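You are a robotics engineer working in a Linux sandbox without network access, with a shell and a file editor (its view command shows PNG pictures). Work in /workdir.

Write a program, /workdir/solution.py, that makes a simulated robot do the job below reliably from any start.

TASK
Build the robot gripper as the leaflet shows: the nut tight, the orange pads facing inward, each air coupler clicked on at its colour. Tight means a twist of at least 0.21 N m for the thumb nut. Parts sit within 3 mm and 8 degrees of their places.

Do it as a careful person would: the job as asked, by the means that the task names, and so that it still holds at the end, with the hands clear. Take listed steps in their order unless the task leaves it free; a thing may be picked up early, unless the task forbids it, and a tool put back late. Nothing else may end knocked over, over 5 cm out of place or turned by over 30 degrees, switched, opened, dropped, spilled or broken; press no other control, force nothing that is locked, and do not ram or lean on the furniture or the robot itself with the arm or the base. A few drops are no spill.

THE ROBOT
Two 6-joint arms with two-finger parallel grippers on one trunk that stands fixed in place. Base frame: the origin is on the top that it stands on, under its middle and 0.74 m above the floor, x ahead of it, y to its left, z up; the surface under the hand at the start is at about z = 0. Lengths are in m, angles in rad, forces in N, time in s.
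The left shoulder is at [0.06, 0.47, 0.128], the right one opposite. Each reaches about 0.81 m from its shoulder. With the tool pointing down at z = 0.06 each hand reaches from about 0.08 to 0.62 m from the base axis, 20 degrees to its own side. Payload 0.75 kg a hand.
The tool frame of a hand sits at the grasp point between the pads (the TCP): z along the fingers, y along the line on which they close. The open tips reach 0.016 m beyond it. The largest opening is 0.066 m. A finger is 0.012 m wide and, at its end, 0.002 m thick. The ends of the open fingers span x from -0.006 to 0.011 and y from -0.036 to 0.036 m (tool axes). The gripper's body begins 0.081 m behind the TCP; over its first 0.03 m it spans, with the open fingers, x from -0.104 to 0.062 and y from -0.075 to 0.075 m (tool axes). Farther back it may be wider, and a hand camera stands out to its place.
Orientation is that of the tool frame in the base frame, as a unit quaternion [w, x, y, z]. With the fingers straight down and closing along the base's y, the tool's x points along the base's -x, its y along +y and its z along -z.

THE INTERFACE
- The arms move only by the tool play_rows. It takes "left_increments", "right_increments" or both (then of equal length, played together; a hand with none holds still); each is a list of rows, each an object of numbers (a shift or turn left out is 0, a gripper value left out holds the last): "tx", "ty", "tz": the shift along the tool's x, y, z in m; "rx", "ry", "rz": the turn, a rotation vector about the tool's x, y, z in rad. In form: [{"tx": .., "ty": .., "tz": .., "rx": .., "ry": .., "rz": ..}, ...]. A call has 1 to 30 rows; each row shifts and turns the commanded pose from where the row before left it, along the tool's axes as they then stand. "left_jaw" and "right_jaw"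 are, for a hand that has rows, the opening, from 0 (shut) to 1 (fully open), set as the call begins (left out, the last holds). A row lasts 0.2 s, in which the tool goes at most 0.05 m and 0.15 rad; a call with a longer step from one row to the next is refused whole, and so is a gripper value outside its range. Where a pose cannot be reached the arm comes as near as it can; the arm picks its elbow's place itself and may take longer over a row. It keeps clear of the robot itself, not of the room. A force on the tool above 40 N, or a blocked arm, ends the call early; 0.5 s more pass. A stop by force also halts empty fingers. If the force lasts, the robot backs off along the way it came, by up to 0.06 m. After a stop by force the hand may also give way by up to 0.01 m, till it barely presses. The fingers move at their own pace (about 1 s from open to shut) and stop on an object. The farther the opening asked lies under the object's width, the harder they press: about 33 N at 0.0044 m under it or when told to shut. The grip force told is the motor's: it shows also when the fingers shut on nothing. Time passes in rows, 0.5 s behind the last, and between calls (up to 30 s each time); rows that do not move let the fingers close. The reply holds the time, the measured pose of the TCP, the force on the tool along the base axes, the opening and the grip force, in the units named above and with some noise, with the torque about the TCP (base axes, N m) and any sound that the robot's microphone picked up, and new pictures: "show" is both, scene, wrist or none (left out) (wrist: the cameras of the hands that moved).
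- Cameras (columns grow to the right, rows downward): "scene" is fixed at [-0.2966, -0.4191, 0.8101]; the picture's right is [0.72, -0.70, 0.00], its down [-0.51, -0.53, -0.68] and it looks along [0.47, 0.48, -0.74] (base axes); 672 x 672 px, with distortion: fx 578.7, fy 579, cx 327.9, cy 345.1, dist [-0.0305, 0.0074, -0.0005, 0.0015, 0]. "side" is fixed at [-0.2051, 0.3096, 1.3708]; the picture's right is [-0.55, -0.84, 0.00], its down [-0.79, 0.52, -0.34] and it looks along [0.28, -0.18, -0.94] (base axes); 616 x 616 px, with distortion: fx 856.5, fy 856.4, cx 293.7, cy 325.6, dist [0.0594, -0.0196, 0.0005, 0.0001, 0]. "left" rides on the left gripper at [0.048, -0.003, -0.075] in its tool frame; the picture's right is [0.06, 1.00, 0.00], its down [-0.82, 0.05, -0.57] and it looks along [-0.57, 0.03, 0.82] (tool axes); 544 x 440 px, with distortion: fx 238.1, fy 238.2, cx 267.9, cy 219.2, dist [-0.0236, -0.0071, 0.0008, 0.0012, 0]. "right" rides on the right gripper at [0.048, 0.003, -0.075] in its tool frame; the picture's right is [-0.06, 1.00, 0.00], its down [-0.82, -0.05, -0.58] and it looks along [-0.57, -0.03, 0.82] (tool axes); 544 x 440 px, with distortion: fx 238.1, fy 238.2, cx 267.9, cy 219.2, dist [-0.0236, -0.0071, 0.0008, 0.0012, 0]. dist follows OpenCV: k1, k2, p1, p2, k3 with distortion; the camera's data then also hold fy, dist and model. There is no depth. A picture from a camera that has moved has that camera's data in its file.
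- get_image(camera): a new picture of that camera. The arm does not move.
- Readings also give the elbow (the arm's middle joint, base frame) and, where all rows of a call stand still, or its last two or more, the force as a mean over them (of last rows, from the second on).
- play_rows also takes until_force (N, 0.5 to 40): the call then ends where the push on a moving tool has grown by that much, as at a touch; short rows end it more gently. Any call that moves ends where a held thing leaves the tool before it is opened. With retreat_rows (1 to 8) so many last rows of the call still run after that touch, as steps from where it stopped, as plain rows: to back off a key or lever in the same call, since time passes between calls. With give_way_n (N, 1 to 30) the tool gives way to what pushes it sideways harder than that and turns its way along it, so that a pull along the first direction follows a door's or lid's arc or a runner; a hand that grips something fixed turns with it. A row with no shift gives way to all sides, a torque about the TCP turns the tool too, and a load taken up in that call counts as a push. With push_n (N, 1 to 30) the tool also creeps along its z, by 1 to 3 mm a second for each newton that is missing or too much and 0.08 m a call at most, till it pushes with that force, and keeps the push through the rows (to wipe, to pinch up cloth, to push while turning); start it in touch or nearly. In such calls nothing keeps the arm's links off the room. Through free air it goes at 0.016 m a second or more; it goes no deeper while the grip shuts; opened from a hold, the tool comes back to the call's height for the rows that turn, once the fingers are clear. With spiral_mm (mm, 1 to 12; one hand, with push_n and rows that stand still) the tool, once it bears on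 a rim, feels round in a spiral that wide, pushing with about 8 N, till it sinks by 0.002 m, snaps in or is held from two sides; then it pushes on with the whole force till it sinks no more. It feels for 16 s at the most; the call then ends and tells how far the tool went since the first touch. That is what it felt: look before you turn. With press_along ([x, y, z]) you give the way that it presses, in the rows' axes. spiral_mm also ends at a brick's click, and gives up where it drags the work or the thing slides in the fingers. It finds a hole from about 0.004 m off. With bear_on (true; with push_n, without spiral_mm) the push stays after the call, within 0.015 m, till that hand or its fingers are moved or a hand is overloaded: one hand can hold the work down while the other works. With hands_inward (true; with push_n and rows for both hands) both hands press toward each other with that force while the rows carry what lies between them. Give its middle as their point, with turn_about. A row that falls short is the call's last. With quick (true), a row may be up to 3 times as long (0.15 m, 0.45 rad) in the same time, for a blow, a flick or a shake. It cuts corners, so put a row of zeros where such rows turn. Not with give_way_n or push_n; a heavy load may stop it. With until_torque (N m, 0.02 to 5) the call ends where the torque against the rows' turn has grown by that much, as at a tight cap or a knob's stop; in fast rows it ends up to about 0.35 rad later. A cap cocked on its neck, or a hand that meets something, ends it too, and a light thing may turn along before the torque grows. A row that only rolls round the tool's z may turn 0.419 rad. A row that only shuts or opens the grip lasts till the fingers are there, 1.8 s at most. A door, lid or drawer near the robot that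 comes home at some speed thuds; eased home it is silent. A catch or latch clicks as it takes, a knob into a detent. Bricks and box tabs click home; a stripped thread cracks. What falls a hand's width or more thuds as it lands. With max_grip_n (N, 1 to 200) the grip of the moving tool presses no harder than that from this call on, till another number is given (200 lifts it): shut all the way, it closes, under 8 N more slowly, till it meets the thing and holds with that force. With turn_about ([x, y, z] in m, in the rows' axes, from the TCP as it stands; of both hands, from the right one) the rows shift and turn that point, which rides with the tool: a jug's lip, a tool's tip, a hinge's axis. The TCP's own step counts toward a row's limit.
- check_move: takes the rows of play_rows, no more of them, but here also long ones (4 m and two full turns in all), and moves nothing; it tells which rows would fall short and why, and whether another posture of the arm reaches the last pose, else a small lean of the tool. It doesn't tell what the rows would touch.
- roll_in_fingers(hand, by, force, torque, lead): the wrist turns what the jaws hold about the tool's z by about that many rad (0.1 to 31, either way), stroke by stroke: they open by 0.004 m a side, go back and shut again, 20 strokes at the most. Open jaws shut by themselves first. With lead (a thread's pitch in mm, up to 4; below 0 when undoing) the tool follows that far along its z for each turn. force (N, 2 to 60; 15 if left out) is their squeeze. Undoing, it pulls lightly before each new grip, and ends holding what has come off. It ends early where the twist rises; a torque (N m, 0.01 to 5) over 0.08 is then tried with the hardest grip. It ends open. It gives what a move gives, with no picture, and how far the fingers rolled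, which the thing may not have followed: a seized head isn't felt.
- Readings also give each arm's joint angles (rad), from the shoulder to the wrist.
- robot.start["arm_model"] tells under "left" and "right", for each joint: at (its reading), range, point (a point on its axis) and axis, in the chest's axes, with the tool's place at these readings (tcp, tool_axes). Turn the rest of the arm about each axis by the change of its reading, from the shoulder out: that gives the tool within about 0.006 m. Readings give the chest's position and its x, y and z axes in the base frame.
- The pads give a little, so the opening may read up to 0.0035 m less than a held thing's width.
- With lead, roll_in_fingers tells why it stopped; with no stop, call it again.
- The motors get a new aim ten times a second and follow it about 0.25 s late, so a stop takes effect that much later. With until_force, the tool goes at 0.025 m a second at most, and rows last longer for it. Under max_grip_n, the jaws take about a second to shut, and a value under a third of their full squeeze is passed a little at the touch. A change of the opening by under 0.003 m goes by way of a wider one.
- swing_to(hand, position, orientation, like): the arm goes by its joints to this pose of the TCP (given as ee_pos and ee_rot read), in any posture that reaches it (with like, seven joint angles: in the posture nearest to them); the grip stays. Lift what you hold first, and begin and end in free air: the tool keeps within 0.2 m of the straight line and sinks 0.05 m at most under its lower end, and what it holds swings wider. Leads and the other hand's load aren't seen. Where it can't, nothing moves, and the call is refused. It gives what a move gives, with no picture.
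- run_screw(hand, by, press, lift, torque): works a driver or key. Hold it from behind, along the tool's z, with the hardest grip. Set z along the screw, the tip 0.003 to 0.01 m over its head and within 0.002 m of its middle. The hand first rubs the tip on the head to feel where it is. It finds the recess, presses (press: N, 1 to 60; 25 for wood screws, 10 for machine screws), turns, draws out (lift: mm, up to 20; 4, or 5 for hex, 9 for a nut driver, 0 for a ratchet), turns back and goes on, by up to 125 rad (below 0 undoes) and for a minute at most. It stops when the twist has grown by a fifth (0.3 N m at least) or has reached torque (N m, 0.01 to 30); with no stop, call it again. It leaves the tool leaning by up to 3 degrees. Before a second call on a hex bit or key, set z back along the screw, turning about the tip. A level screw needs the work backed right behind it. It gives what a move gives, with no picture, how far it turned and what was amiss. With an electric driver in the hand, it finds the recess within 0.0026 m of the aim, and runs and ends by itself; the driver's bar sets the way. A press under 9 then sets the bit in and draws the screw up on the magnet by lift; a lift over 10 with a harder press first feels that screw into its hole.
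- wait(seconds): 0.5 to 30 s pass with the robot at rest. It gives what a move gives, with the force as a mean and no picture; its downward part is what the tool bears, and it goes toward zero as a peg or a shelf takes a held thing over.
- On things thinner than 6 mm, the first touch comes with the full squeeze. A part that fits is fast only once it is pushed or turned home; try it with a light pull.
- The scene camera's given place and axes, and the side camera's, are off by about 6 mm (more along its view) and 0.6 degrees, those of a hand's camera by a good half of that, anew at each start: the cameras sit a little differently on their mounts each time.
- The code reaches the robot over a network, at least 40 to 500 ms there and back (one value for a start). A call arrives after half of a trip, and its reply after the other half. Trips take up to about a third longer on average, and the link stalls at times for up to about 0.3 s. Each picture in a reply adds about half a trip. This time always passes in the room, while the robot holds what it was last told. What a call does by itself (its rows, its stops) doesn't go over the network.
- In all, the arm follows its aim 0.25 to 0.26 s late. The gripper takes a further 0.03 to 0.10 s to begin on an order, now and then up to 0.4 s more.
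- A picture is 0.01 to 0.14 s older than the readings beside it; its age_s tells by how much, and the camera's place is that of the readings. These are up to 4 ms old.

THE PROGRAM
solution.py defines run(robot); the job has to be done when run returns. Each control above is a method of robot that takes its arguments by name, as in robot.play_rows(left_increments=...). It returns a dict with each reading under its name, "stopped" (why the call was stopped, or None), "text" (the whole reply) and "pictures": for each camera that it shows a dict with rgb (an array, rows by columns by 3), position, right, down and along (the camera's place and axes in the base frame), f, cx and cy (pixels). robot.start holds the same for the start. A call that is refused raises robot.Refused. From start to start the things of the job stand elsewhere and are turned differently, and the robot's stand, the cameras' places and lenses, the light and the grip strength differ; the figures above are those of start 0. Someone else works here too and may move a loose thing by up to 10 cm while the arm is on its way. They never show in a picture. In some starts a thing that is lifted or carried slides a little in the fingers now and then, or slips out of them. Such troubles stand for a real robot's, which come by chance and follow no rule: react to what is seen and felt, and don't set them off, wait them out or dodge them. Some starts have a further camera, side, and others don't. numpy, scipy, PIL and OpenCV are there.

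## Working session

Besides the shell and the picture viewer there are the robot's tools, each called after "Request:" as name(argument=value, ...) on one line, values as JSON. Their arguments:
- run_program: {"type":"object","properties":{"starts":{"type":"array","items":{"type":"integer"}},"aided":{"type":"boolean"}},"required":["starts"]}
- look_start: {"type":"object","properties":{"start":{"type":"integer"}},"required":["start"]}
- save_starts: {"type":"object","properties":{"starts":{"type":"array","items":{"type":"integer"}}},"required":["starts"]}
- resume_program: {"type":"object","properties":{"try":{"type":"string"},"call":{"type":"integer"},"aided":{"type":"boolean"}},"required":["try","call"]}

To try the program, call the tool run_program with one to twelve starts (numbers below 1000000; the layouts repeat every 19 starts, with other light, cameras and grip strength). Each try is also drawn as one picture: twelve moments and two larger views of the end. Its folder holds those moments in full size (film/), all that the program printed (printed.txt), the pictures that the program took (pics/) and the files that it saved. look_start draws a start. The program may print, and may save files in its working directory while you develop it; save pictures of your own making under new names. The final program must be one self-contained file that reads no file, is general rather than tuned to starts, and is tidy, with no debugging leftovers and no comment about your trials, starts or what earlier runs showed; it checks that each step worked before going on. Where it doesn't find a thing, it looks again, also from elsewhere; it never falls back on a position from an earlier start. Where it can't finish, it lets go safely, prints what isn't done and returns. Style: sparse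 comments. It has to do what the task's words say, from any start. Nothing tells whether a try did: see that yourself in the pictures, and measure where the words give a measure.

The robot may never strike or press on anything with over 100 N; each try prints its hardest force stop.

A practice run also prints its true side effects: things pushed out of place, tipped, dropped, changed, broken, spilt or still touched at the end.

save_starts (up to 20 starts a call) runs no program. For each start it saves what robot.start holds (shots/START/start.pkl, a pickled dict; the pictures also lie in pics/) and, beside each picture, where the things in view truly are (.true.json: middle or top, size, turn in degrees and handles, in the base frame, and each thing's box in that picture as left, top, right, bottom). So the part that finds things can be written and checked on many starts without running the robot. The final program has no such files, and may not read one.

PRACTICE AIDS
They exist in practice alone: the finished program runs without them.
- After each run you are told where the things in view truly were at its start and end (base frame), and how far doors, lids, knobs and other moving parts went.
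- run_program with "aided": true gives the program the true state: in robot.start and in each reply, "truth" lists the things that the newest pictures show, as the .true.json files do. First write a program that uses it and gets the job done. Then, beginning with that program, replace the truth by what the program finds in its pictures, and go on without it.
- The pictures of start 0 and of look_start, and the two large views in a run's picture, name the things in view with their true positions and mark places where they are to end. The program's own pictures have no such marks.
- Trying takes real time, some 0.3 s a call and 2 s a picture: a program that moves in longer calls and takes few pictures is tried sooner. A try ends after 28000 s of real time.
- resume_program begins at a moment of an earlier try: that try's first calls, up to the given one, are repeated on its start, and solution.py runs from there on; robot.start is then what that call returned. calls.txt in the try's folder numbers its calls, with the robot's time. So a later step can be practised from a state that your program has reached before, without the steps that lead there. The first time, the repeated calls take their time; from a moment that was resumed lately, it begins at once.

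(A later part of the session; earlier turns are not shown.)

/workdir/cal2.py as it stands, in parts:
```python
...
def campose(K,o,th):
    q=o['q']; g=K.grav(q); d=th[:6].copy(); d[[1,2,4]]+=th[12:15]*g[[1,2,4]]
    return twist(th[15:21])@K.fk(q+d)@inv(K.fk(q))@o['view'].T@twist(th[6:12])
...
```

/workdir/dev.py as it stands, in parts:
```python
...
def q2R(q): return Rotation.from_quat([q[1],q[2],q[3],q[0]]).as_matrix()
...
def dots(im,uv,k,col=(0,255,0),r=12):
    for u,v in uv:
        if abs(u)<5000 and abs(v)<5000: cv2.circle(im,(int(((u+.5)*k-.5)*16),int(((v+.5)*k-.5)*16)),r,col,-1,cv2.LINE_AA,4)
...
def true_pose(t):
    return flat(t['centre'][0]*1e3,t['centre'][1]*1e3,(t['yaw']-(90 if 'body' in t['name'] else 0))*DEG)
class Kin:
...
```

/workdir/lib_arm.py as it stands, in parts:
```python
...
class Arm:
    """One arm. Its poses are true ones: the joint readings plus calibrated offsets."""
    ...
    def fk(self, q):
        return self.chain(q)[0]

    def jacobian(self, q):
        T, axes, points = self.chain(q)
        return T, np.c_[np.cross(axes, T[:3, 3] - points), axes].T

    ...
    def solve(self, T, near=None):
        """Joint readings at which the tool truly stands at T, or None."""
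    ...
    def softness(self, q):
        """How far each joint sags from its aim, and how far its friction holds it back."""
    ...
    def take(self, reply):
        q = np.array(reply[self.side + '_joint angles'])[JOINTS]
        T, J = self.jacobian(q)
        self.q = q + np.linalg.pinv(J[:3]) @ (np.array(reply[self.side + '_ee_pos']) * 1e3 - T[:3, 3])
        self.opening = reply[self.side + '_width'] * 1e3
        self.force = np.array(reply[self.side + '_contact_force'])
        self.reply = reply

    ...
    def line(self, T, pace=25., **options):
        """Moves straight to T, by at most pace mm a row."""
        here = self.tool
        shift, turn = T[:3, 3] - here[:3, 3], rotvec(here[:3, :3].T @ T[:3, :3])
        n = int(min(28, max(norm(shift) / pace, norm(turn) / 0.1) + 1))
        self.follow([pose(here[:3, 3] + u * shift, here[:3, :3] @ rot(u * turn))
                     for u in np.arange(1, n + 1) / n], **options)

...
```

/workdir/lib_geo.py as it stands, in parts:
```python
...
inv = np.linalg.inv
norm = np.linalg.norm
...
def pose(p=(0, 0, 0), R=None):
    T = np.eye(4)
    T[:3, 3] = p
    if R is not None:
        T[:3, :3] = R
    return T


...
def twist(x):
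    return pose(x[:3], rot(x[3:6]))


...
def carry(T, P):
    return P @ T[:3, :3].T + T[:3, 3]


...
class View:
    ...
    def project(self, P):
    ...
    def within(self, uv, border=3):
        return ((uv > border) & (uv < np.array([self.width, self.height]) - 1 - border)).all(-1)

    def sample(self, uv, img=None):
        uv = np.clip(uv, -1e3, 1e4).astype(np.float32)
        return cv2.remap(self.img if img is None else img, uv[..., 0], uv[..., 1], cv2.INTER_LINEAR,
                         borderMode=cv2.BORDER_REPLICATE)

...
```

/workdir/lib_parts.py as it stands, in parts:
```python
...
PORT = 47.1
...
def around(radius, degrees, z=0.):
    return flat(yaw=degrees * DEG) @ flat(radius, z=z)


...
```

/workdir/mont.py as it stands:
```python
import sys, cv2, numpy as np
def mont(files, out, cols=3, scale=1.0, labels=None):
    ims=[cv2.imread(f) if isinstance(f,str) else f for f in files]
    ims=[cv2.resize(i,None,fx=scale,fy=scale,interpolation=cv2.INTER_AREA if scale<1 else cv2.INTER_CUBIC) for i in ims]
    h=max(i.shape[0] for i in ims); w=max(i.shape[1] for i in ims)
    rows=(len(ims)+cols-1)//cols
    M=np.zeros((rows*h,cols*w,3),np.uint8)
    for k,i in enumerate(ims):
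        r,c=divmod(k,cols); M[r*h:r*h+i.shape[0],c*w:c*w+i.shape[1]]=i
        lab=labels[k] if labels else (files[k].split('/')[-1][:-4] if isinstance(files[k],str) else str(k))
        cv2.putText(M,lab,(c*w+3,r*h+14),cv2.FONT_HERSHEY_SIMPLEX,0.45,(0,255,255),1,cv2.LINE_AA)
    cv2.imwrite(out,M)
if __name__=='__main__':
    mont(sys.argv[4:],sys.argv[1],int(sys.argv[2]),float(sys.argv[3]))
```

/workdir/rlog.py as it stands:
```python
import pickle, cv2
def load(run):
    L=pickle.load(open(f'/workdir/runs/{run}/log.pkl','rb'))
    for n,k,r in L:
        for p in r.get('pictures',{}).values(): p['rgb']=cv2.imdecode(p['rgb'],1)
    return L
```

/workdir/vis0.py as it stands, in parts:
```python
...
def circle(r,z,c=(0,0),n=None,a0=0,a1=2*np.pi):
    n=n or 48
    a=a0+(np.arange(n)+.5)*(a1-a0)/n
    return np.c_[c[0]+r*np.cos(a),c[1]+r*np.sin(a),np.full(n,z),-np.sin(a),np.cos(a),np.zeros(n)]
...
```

```bash
cd /workdir && cat > mv1.py <<'E'
import sys
from dev import *
from lib_arm import Arm
def series(run):
    L=rlog.load(run)
    class R: start=L[0][2]
    out=[]
    for side in ('left','right'):
        a=Arm(R,side); T=None; aim=None
        for i,(n,k,r) in enumerate(L):
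            if i==0 or 'refused' in r or 'time_s' not in r: continue
            if n=='swing_to' and k['hand']==side: T=pose(np.array(k['position'])*1e3,q2R(k['orientation'])); kind='s'
            elif n=='play_rows' and side+'_increments' in k:
                kind='r' if any(k[side+'_increments']) else '0'
                if 'push_n' in k or r['stopped']: T=None
                if T is not None:
                    for w in k[side+'_increments']: T=T@twist(np.array([w.get(c,0) for c in('tx','ty','tz','rx','ry','rz')])*[1e3,1e3,1e3,1,1,1])
            elif n=='roll_in_fingers' and k['hand']==side: T=None; continue
            else: continue
            q0=a.q; a.take(r); prev=aim
            aim=a.solve(T,a.q) if T is not None else None
            if aim is not None and prev is not None:
                s,f=a.softness(a.q); out.append(dict(run=run,side=side,i=i,kind=kind,q=a.q,dq=a.q-q0,da=aim-prev,lead=aim-a.q+s,f=f,s=s,F=a.force,J=a.jacobian(a.q)[1],n=len(k.get(side+'_increments',[])),z=a.fk(a.q)[2,3]))
    return out
if __name__=='__main__':
  O=series('009_start3')
  for o in O:
    if 27<o['i']<43 or 105<o['i']<119 or 198<o['i']<212: print(o['i'],o['kind'],o['n'],'da',(o['da']*1e3).round().astype(int),'dq',(o['dq']*1e3).round().astype(int),'lead',(o['lead']*1e3).round(1),'f',(o['f'][1]*1e3).round(1))
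E
python3 mv1.py
```

```text
28 0 1 da [0 0 0 0 0 0] dq [-3 -3  6  1  1 -2] lead [-3.1 -1.7  1.4  2.6 -0.4 -2.5] f 5.6
30 s 0 da [1446  -69  737   -2 -669 -476] dq [1431  -71  728    2 -666 -481] lead [12.5 -1.1  9.1 -1.3 -3.8  2.6] f 4.2
31 0 1 da [0 0 0 0 0 0] dq [ 2 -1  2  0 -1  0] lead [10.4 -0.4  7.5 -1.4 -2.4  2.6] f 4.2
32 r 4 da [   8   87   43   -3 -123   15] dq [   8   79   40   -3 -117    7] lead [11.   8.1  9.9 -0.7 -8.2 10.4] f 4.5
33 r 4 da [  1  45  28   5 -72   4] dq [ 10  47  30   6 -76  14] lead [ 1.4  6.1  7.1 -1.8 -3.8  0.3] f 4.6
34 r 2 da [-16 -13 -19  -5  11 -17] dq [-6 -3 -7 -7 10 -7] lead [-8.7 -3.7 -5.1  0.5 -3.5 -9.6] f 4.6
35 r 2 da [-3  9 19  5 -5 -3] dq [-2  1  3  1 -3 -6] lead [-9.7  4.7 10.5  4.7 -5.3 -6.6] f 4.6
36 0 1 da [0 0 0 0 0 0] dq [ 0  1  0  0 -1  2] lead [-9.6  4.  10.2  4.8 -4.7 -8.6] f 4.6
37 r 4 da [  0 -85 -72   0 136   0] dq [  0 -74 -52   2 129  -3] lead [-9.5 -7.7 -9.2  3.1  2.  -6.1] f 4.4
38 s 0 da [   79  1161 -1720     5   559  3285] dq [   65  1158 -1719     9   562  3270] lead [ 5.3 13.  -8.4 -0.7 -0.8  8.6] f 14.9
39 0 1 da [0 0 0 0 0 0] dq [ 0  1 -2  0  1  4] lead [ 5.3 12.1 -6.8 -0.8 -1.9  4.6] f 14.9
40 r 3 da [-17 -37  55  14 -43 -16] dq [ -6 -12  46  10 -46  -5] lead [ -5.2 -12.7   2.7   3.2   1.8  -6. ] f 14.9
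41 r 2 da [-7 32  1 23 -5 -7] dq [ -8   0   9  21  -7 -11] lead [-4.6 19.8 -5.1  5.   3.5 -2.1] f 14.9
42 r 2 da [ -3  10 -11  10   0  -2] dq [-2 10 -1 11  0 -3] lead [ -6.3  19.6 -15.8   4.3   4.3  -1.2] f 14.9
106 r 3 da [  4  27  34   5 -64  24] dq [  5  23  33   0 -63  18] lead [ 5.5 12.8 10.6  5.2 -5.9  8.5] f 13.2
107 r 4 da [-12  26  20   3 -43   6] dq [ -4  27  25   9 -44   7] lead [-2.9 12.7  5.7 -0.9 -4.5  7.5] f 13.2
108 r 2 da [ 11   0 -20  -8   8 -15] dq [ 0  2 -5 -3  0 -7] lead [ 8.2 10.3 -9.3 -5.3  3.7 -0.5] f 13.2
109 r 2 da [  3 -26   0  -3   1  13] dq [ 4 -1 -3 -8  7  9] lead [  7.3 -14.6  -6.   -0.5  -1.8   3.5] f 13.2
110 0 1 da [0 0 0 0 0 0] dq [ 0 -2 -2  0 -3  0] lead [  7.2 -12.1  -4.   -0.5   1.5   3.5] f 13.3
111 r 4 da [  0 -34 -33   0  67   0] dq [  2 -30 -29   0  68   0] lead [  5.3 -16.   -7.7  -0.4   0.3   3.2] f 13.2
112 s 0 da [  640    40  -347    15   336 -2829] dq [  641    26  -348    14   339 -2817] lead [ 4.3 -0.8 -6.1  0.3 -2.5 -9.3] f 13.8
113 s 0 da [  -5   26  145   -2 -159   -1] dq [   0   11  134   -1 -162   -9] lead [-0.7 13.8  4.  -0.8  0.5 -1.6] f 13.8
114 0 1 da [0 0 0 0 0 0] dq [ 0  0  2  0 -4  0] lead [-0.7 13.7  2.  -0.8  4.5 -1.6] f 13.8
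115 r 3 da [-7 12 -1 -7 -7 14] dq [-1 14  1 -4  1  5] lead [-7.2 11.7  0.8 -3.7 -3.6  7.4] f 13.9
116 r 2 da [ -4 -26   7   8 -19 -22] dq [ -3   0   0   2 -14 -10] lead [ -7.7 -15.    8.    2.8  -8.5  -4.8] f 13.9
117 r 3 da [-3 33  6  2 -3 -4] dq [ -2   2  15   3 -17  -4] lead [-7.7 16.3 -1.4  1.9  6.  -5.2] f 13.9
118 r 4 da [ 15  15 -12  -7  -1  -1] dq [ 4 14 -1 -7 -1  0] lead [  3.   17.2 -12.    1.2   5.8  -6. ] f 13.9
29 s 0 da [-1614  -929   655   239    77 -2589] dq [-1607  -921   638   234    82 -2573] lead [-1.9 -7.3  8.3  0.4 -0.3 -8.6] f 5.5
199 r 3 da [ -2  52  33   5 -64 -33] dq [ -1  33  35   4 -66 -38] lead [-5.1  8.4  3.   0.4  2.3 -2.6] f 11.8
200 r 5 da [ -1  26  28  -5 -57  14] dq [ -3  24  23  -2 -52   5] lead [-2.9 10.7  8.4 -3.1 -3.6  6.6] f 11.9
201 r 2 da [11  2  5 -1 -6  0] dq [  2   5   5  -1 -10   0] lead [ 5.2  8.3  8.4 -3.1  0.1  6.7] f 11.9
202 r 2 da [  0 -23   0   0   6   0] dq [ 0 -1  7 -2  1  0] lead [  4.7 -13.1   1.2  -1.2   4.9   6.9] f 11.9
203 0 1 da [0 0 0 0 0 0] dq [ 1 -1  1 -3 -2  2] lead [  3.6 -12.2   0.2   1.7   6.7   4.9] f 11.9
204 r 4 da [  0 -36 -47   0  73   0] dq [  1 -36 -33   0  71   0] lead [  2.8 -12.2 -13.3   1.6   8.7   4.4] f 11.8
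205 s 0 da [ 546  115 -519   -1  417  237] dq [ 553   91 -520   -2  422  235] lead [ -4.1  13.4 -11.5   2.7   4.    6. ] f 13.1
206 s 0 da [  -9   15  168    2 -171   -5] dq [  -9   17  148    2 -162    0] lead [-4.4 11.5  8.8  2.8 -5.   1.3] f 13.1
207 0 1 da [0 0 0 0 0 0] dq [ 0  0  3  0 -3  0] lead [-4.4 11.1  6.1  2.8 -2.1  1.3] f 13.1
208 r 3 da [ -6   8   5   1 -15 -30] dq [ -9   8   5   7 -15 -26] lead [-1.8 10.9  5.8 -3.  -2.1 -2.3] f 13.2
209 r 2 da [ -1   2   8  -3 -12  17] dq [  1   1  13  -4 -21   9] lead [-3.1 12.1  0.4 -2.4  6.3  5.4] f 13.2
210 r 2 da [ -7   6 -13   8  -3  28] dq [-7  7 -3  6  4 26] lead [ -3.2  11.  -10.   -0.1  -0.6   7.7] f 13.2
211 r 5 da [ -2  11  27   0 -24  24] dq [ -2  14  10  -1 -25  23] lead [-3.2  8.9  7.2  0.4 -0.2  8.8] f 13.3
```

```bash
cd /workdir && cat > sv.py <<'E'
"""sv.py run [-f] [-n] idx...: pictures of these calls with the fits drawn"""
import sys,pickle
from dev import *
run=sys.argv[1]; full='-f' in sys.argv; nod='-n' in sys.argv
L=pickle.load(open(f'runs/{run}/log.pkl','rb')); SH=pickle.load(open(f'runs/{run}/shown.pkl','rb')); ims=[]; lab=[]
for a in sys.argv[2:]:
    if a[0]=='-': continue
    i=int(a)
    while not L[i][2].get('pictures'): i-=1
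    for cam,p in L[i][2]['pictures'].items():
        k=1 if full else 2
        im=cv2.resize(cv2.imdecode(p['rgb'],1)[...,::-1],None,fx=k,fy=k,interpolation=cv2.INTER_CUBIC); im=(255*(im/255.)**.7).astype(np.uint8)
        for n,(j,uv) in enumerate([s for s in SH if s[0]==i] if not nod else []): dots(im,uv,k,[(0,255,0),(255,0,255),(0,255,255),(255,255,0)][n%4],10)
        ims.append(im if full else im[130:500,330:740]); lab.append(str(i))
mont(ims,'v/a.png',3 if full else 4,1,lab)
E
python3 sv.py 009_start3 42 51 65 71 94 101 162 185 189 210 278 329
```

```text
(no output)
```

View /workdir/v/a.png

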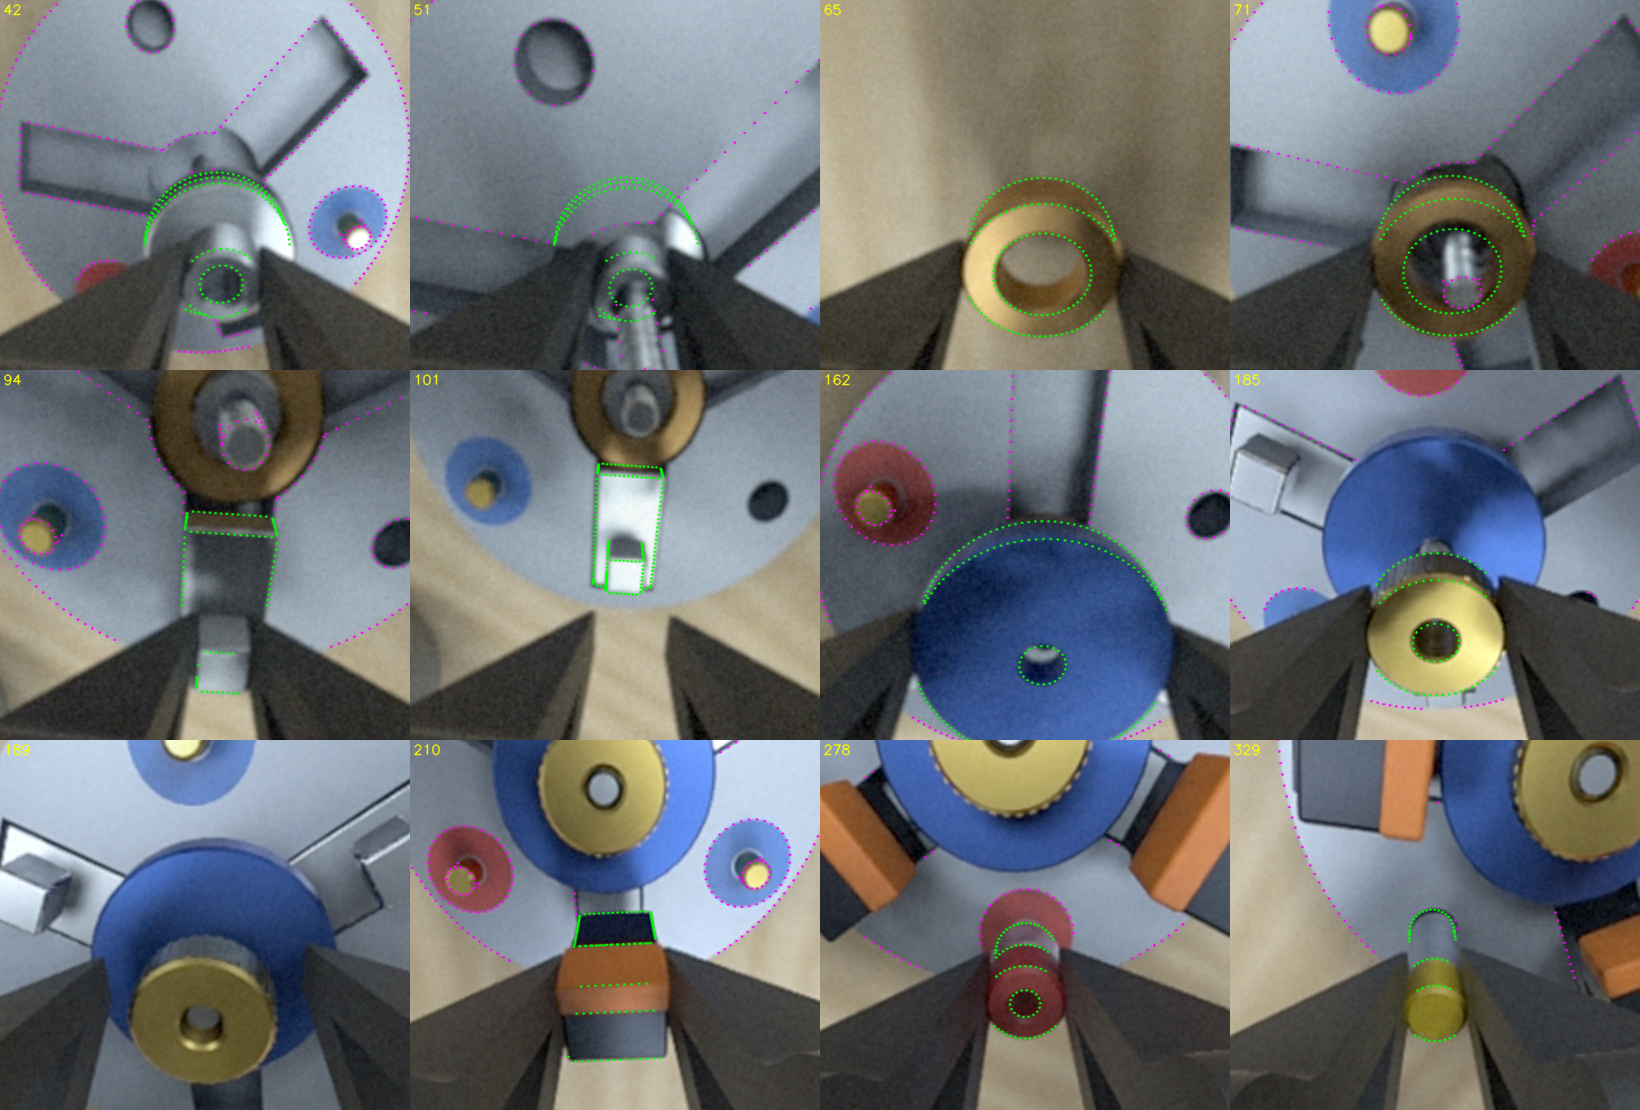

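```bash
cd /workdir && cat > cs1.py <<'E'
from dev import *
from lib_parts import *
from cal2 import campose
import pickle,json
def feats(rgb):
    L=np.log(cv2.GaussianBlur(rgb.astype(np.float32),(0,0),.6)+4); return np.stack([L[...,0]-L[...,1],L[...,2]-L[...,1],L[...,1]],-1)
def ring(r,z,n=10,c=(0,0)): a=np.arange(n)*2*np.pi/n; return np.c_[c[0]+r*np.cos(a),c[1]+r*np.sin(a),np.full(n,z)]
PTS={'piston':[('steel',ring(13,12.5))],'bronze ring':[('bronze',ring(14,13))],'thumb nut':[('brass',ring(9,17))],'round cover':[('blue',ring(16,10))],'jaw slide':[('steel',ring(4,12,c=(-8,0)))],
 'gripper finger':[('black',ring(2,52,c=(-1.5,0))),('orange',np.c_[np.full(6,-9.7),np.linspace(-6,6,6),np.full(6,52.5)])],'red air coupler':[('red',ring(5.3,27))],'blue air coupler':[('blue',ring(5.3,27))],'jaw sensor':[('yellow',ring(2,42))],
 'gripper body':[('grey',np.r_[ring(5,50,5,(30,0)),ring(4,50,5,(-15,26))]),('red',ring(9,50,c=around(PORT,120)[:2,3])),('blue',ring(9,50,c=around(PORT,240)[:2,3]))]}
D=pickle.load(open('cal2.pkl','rb')); out=[]; woods=[]
rng=np.random.default_rng(0)
def add(v,C,truth,cam,lim):
    F=feats(v.rgb); into=inv(C)
    g=np.c_[rng.uniform(60,420,3000),rng.uniform(-400,400,3000),np.zeros(3000)]; P=carry(into,g); uv=v.project(P); ok=v.within(uv)&(P[:,2]>50)&(np.abs(P[:,:2]/P[:,2:]).max(1)<1.2)
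    if cam=='hand': ok&=uv[:,1]<165
    if ok.sum()<30: return
    w=v.sample(uv[ok][None],F)[0]; w=w[(w[:,0]-w[:,1]>.15)&(w[:,2]>np.percentile(w[:,2],30))]
    if len(w)<20: return
    m=np.median(w,0); woods.append((cam,m)); out.extend(('wood',cam,x-m) for x in w[:25])
    for t in truth:
        if t['name'] not in PTS: continue
        T=true_pose(t); shift=0
        if 'box' in t:
            b=t['box']; shift=np.array([b[0]+b[2],b[1]+b[3]])/2-.5-v.project(carry(into,np.array(t['centre'])*1e3))
        for c,p in PTS[t['name']]:
            P=carry(into@T,p); uv=v.project(P)+shift
            if not v.within(uv).all() or P[:,2].min()<20 or norm(P,axis=1).max()>lim or (cam=='hand' and uv[:,1].max()>160): continue
            out.append((c,cam,np.median(v.sample(uv[None],F)[0],0)-m))
for run,(S,O) in D.items():
    for o in O:
        if o['tag']=='jaw': continue
        add(o['view'],campose(Kin(S,o['hand']),o,S['th_'+o['hand']]),S['truth'],'hand',330)
for i in range(19):
    S=pickle.load(open(f'shots/{i}/start.pkl','rb'))
    for c in('scene','side'):
        v=View(S['pictures'][c]); add(v,v.T,json.load(open(f'shots/{i}/pics/000_{c}.true.json'))['things'],c,3000)
for c in('hand','scene','side'): print(c,np.percentile([m for k,m in woods if k==c],[2,50,98],axis=0).T.ravel())
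COL=dict(wood=(90,140,170),steel=(255,255,255),grey=(140,140,140),bronze=(0,90,200),brass=(0,190,190),yellow=(0,255,255),blue=(255,100,0),red=(0,0,255),orange=(0,140,255),black=(200,0,200))
ims=[]
for cam in ('hand','fixed'):
  for ax in (1,2):
    im=np.zeros((640,640,3),np.uint8)
    f=lambda x:(int(260+x[0]*250),int(320-x[ax]*(220 if ax==1 else 120)-(0 if ax==1 else 120)))
    for g in np.arange(-3,3,.25):
        u,v=f([g,g,g]); c=(90,90,90) if g==0 else (35,35,35); cv2.line(im,(u,0),(u,640),c); cv2.line(im,(0,v),(640,v),c)
    for c,k,x in sorted(out,key=lambda o:o[0]!='wood'):
        if (k=='hand')==(cam=='hand'): cv2.circle(im,f(x),1 if c=='wood' else 2,COL[c],-1)
    ims.append(im)
mont(ims,'v/a.png',2,1,['hand u,v (grid .25)','hand u,l','fixed u,v','fixed u,l'])
for c in COL: print(c,np.percentile([x for k,cam,x in out if k==c and cam=='hand'],[3,50,97],axis=0).T.ravel())
E
python3 cs1.py
```

```text
hand [ 0.13  0.17  0.23 -0.34 -0.3  -0.25  4.77  5.02  5.26]
scene [ 0.13  0.18  0.26 -0.38 -0.32 -0.25  4.67  4.86  5.04]
side [ 0.1   0.18  0.23 -0.35 -0.31 -0.24  4.66  4.88  5.05]
wood [-0.03  0.    0.03 -0.06 -0.    0.07 -0.19  0.    0.16]
steel [-0.19 -0.17 -0.14  0.24  0.3   0.32 -0.42 -0.15  0.45]
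grey [-0.21 -0.2  -0.18  0.31  0.35  0.38 -0.36 -0.04  0.18]
bronze [ 0.12  0.16  0.17 -0.35 -0.29 -0.26 -0.79 -0.48  0.1 ]
brass [-0.05  0.05  0.07 -0.58 -0.5  -0.34 -0.63 -0.37  0.19]
yellow [-0.    0.02  0.03 -1.23 -0.99 -0.5   0.01  0.1   0.21]
blue [-0.71 -0.56 -0.37  0.64  0.82  0.97 -1.07 -0.46 -0.12]
red [ 0.43  0.71  0.92  0.06  0.22  0.26 -1.17 -0.78 -0.4 ]
orange [ 0.37  0.46  0.58 -0.72 -0.41 -0.12 -0.74 -0.29 -0.19]
black [-0.21 -0.18  0.23  0.05  0.37  0.43 -1.88 -1.43 -0.63]
```

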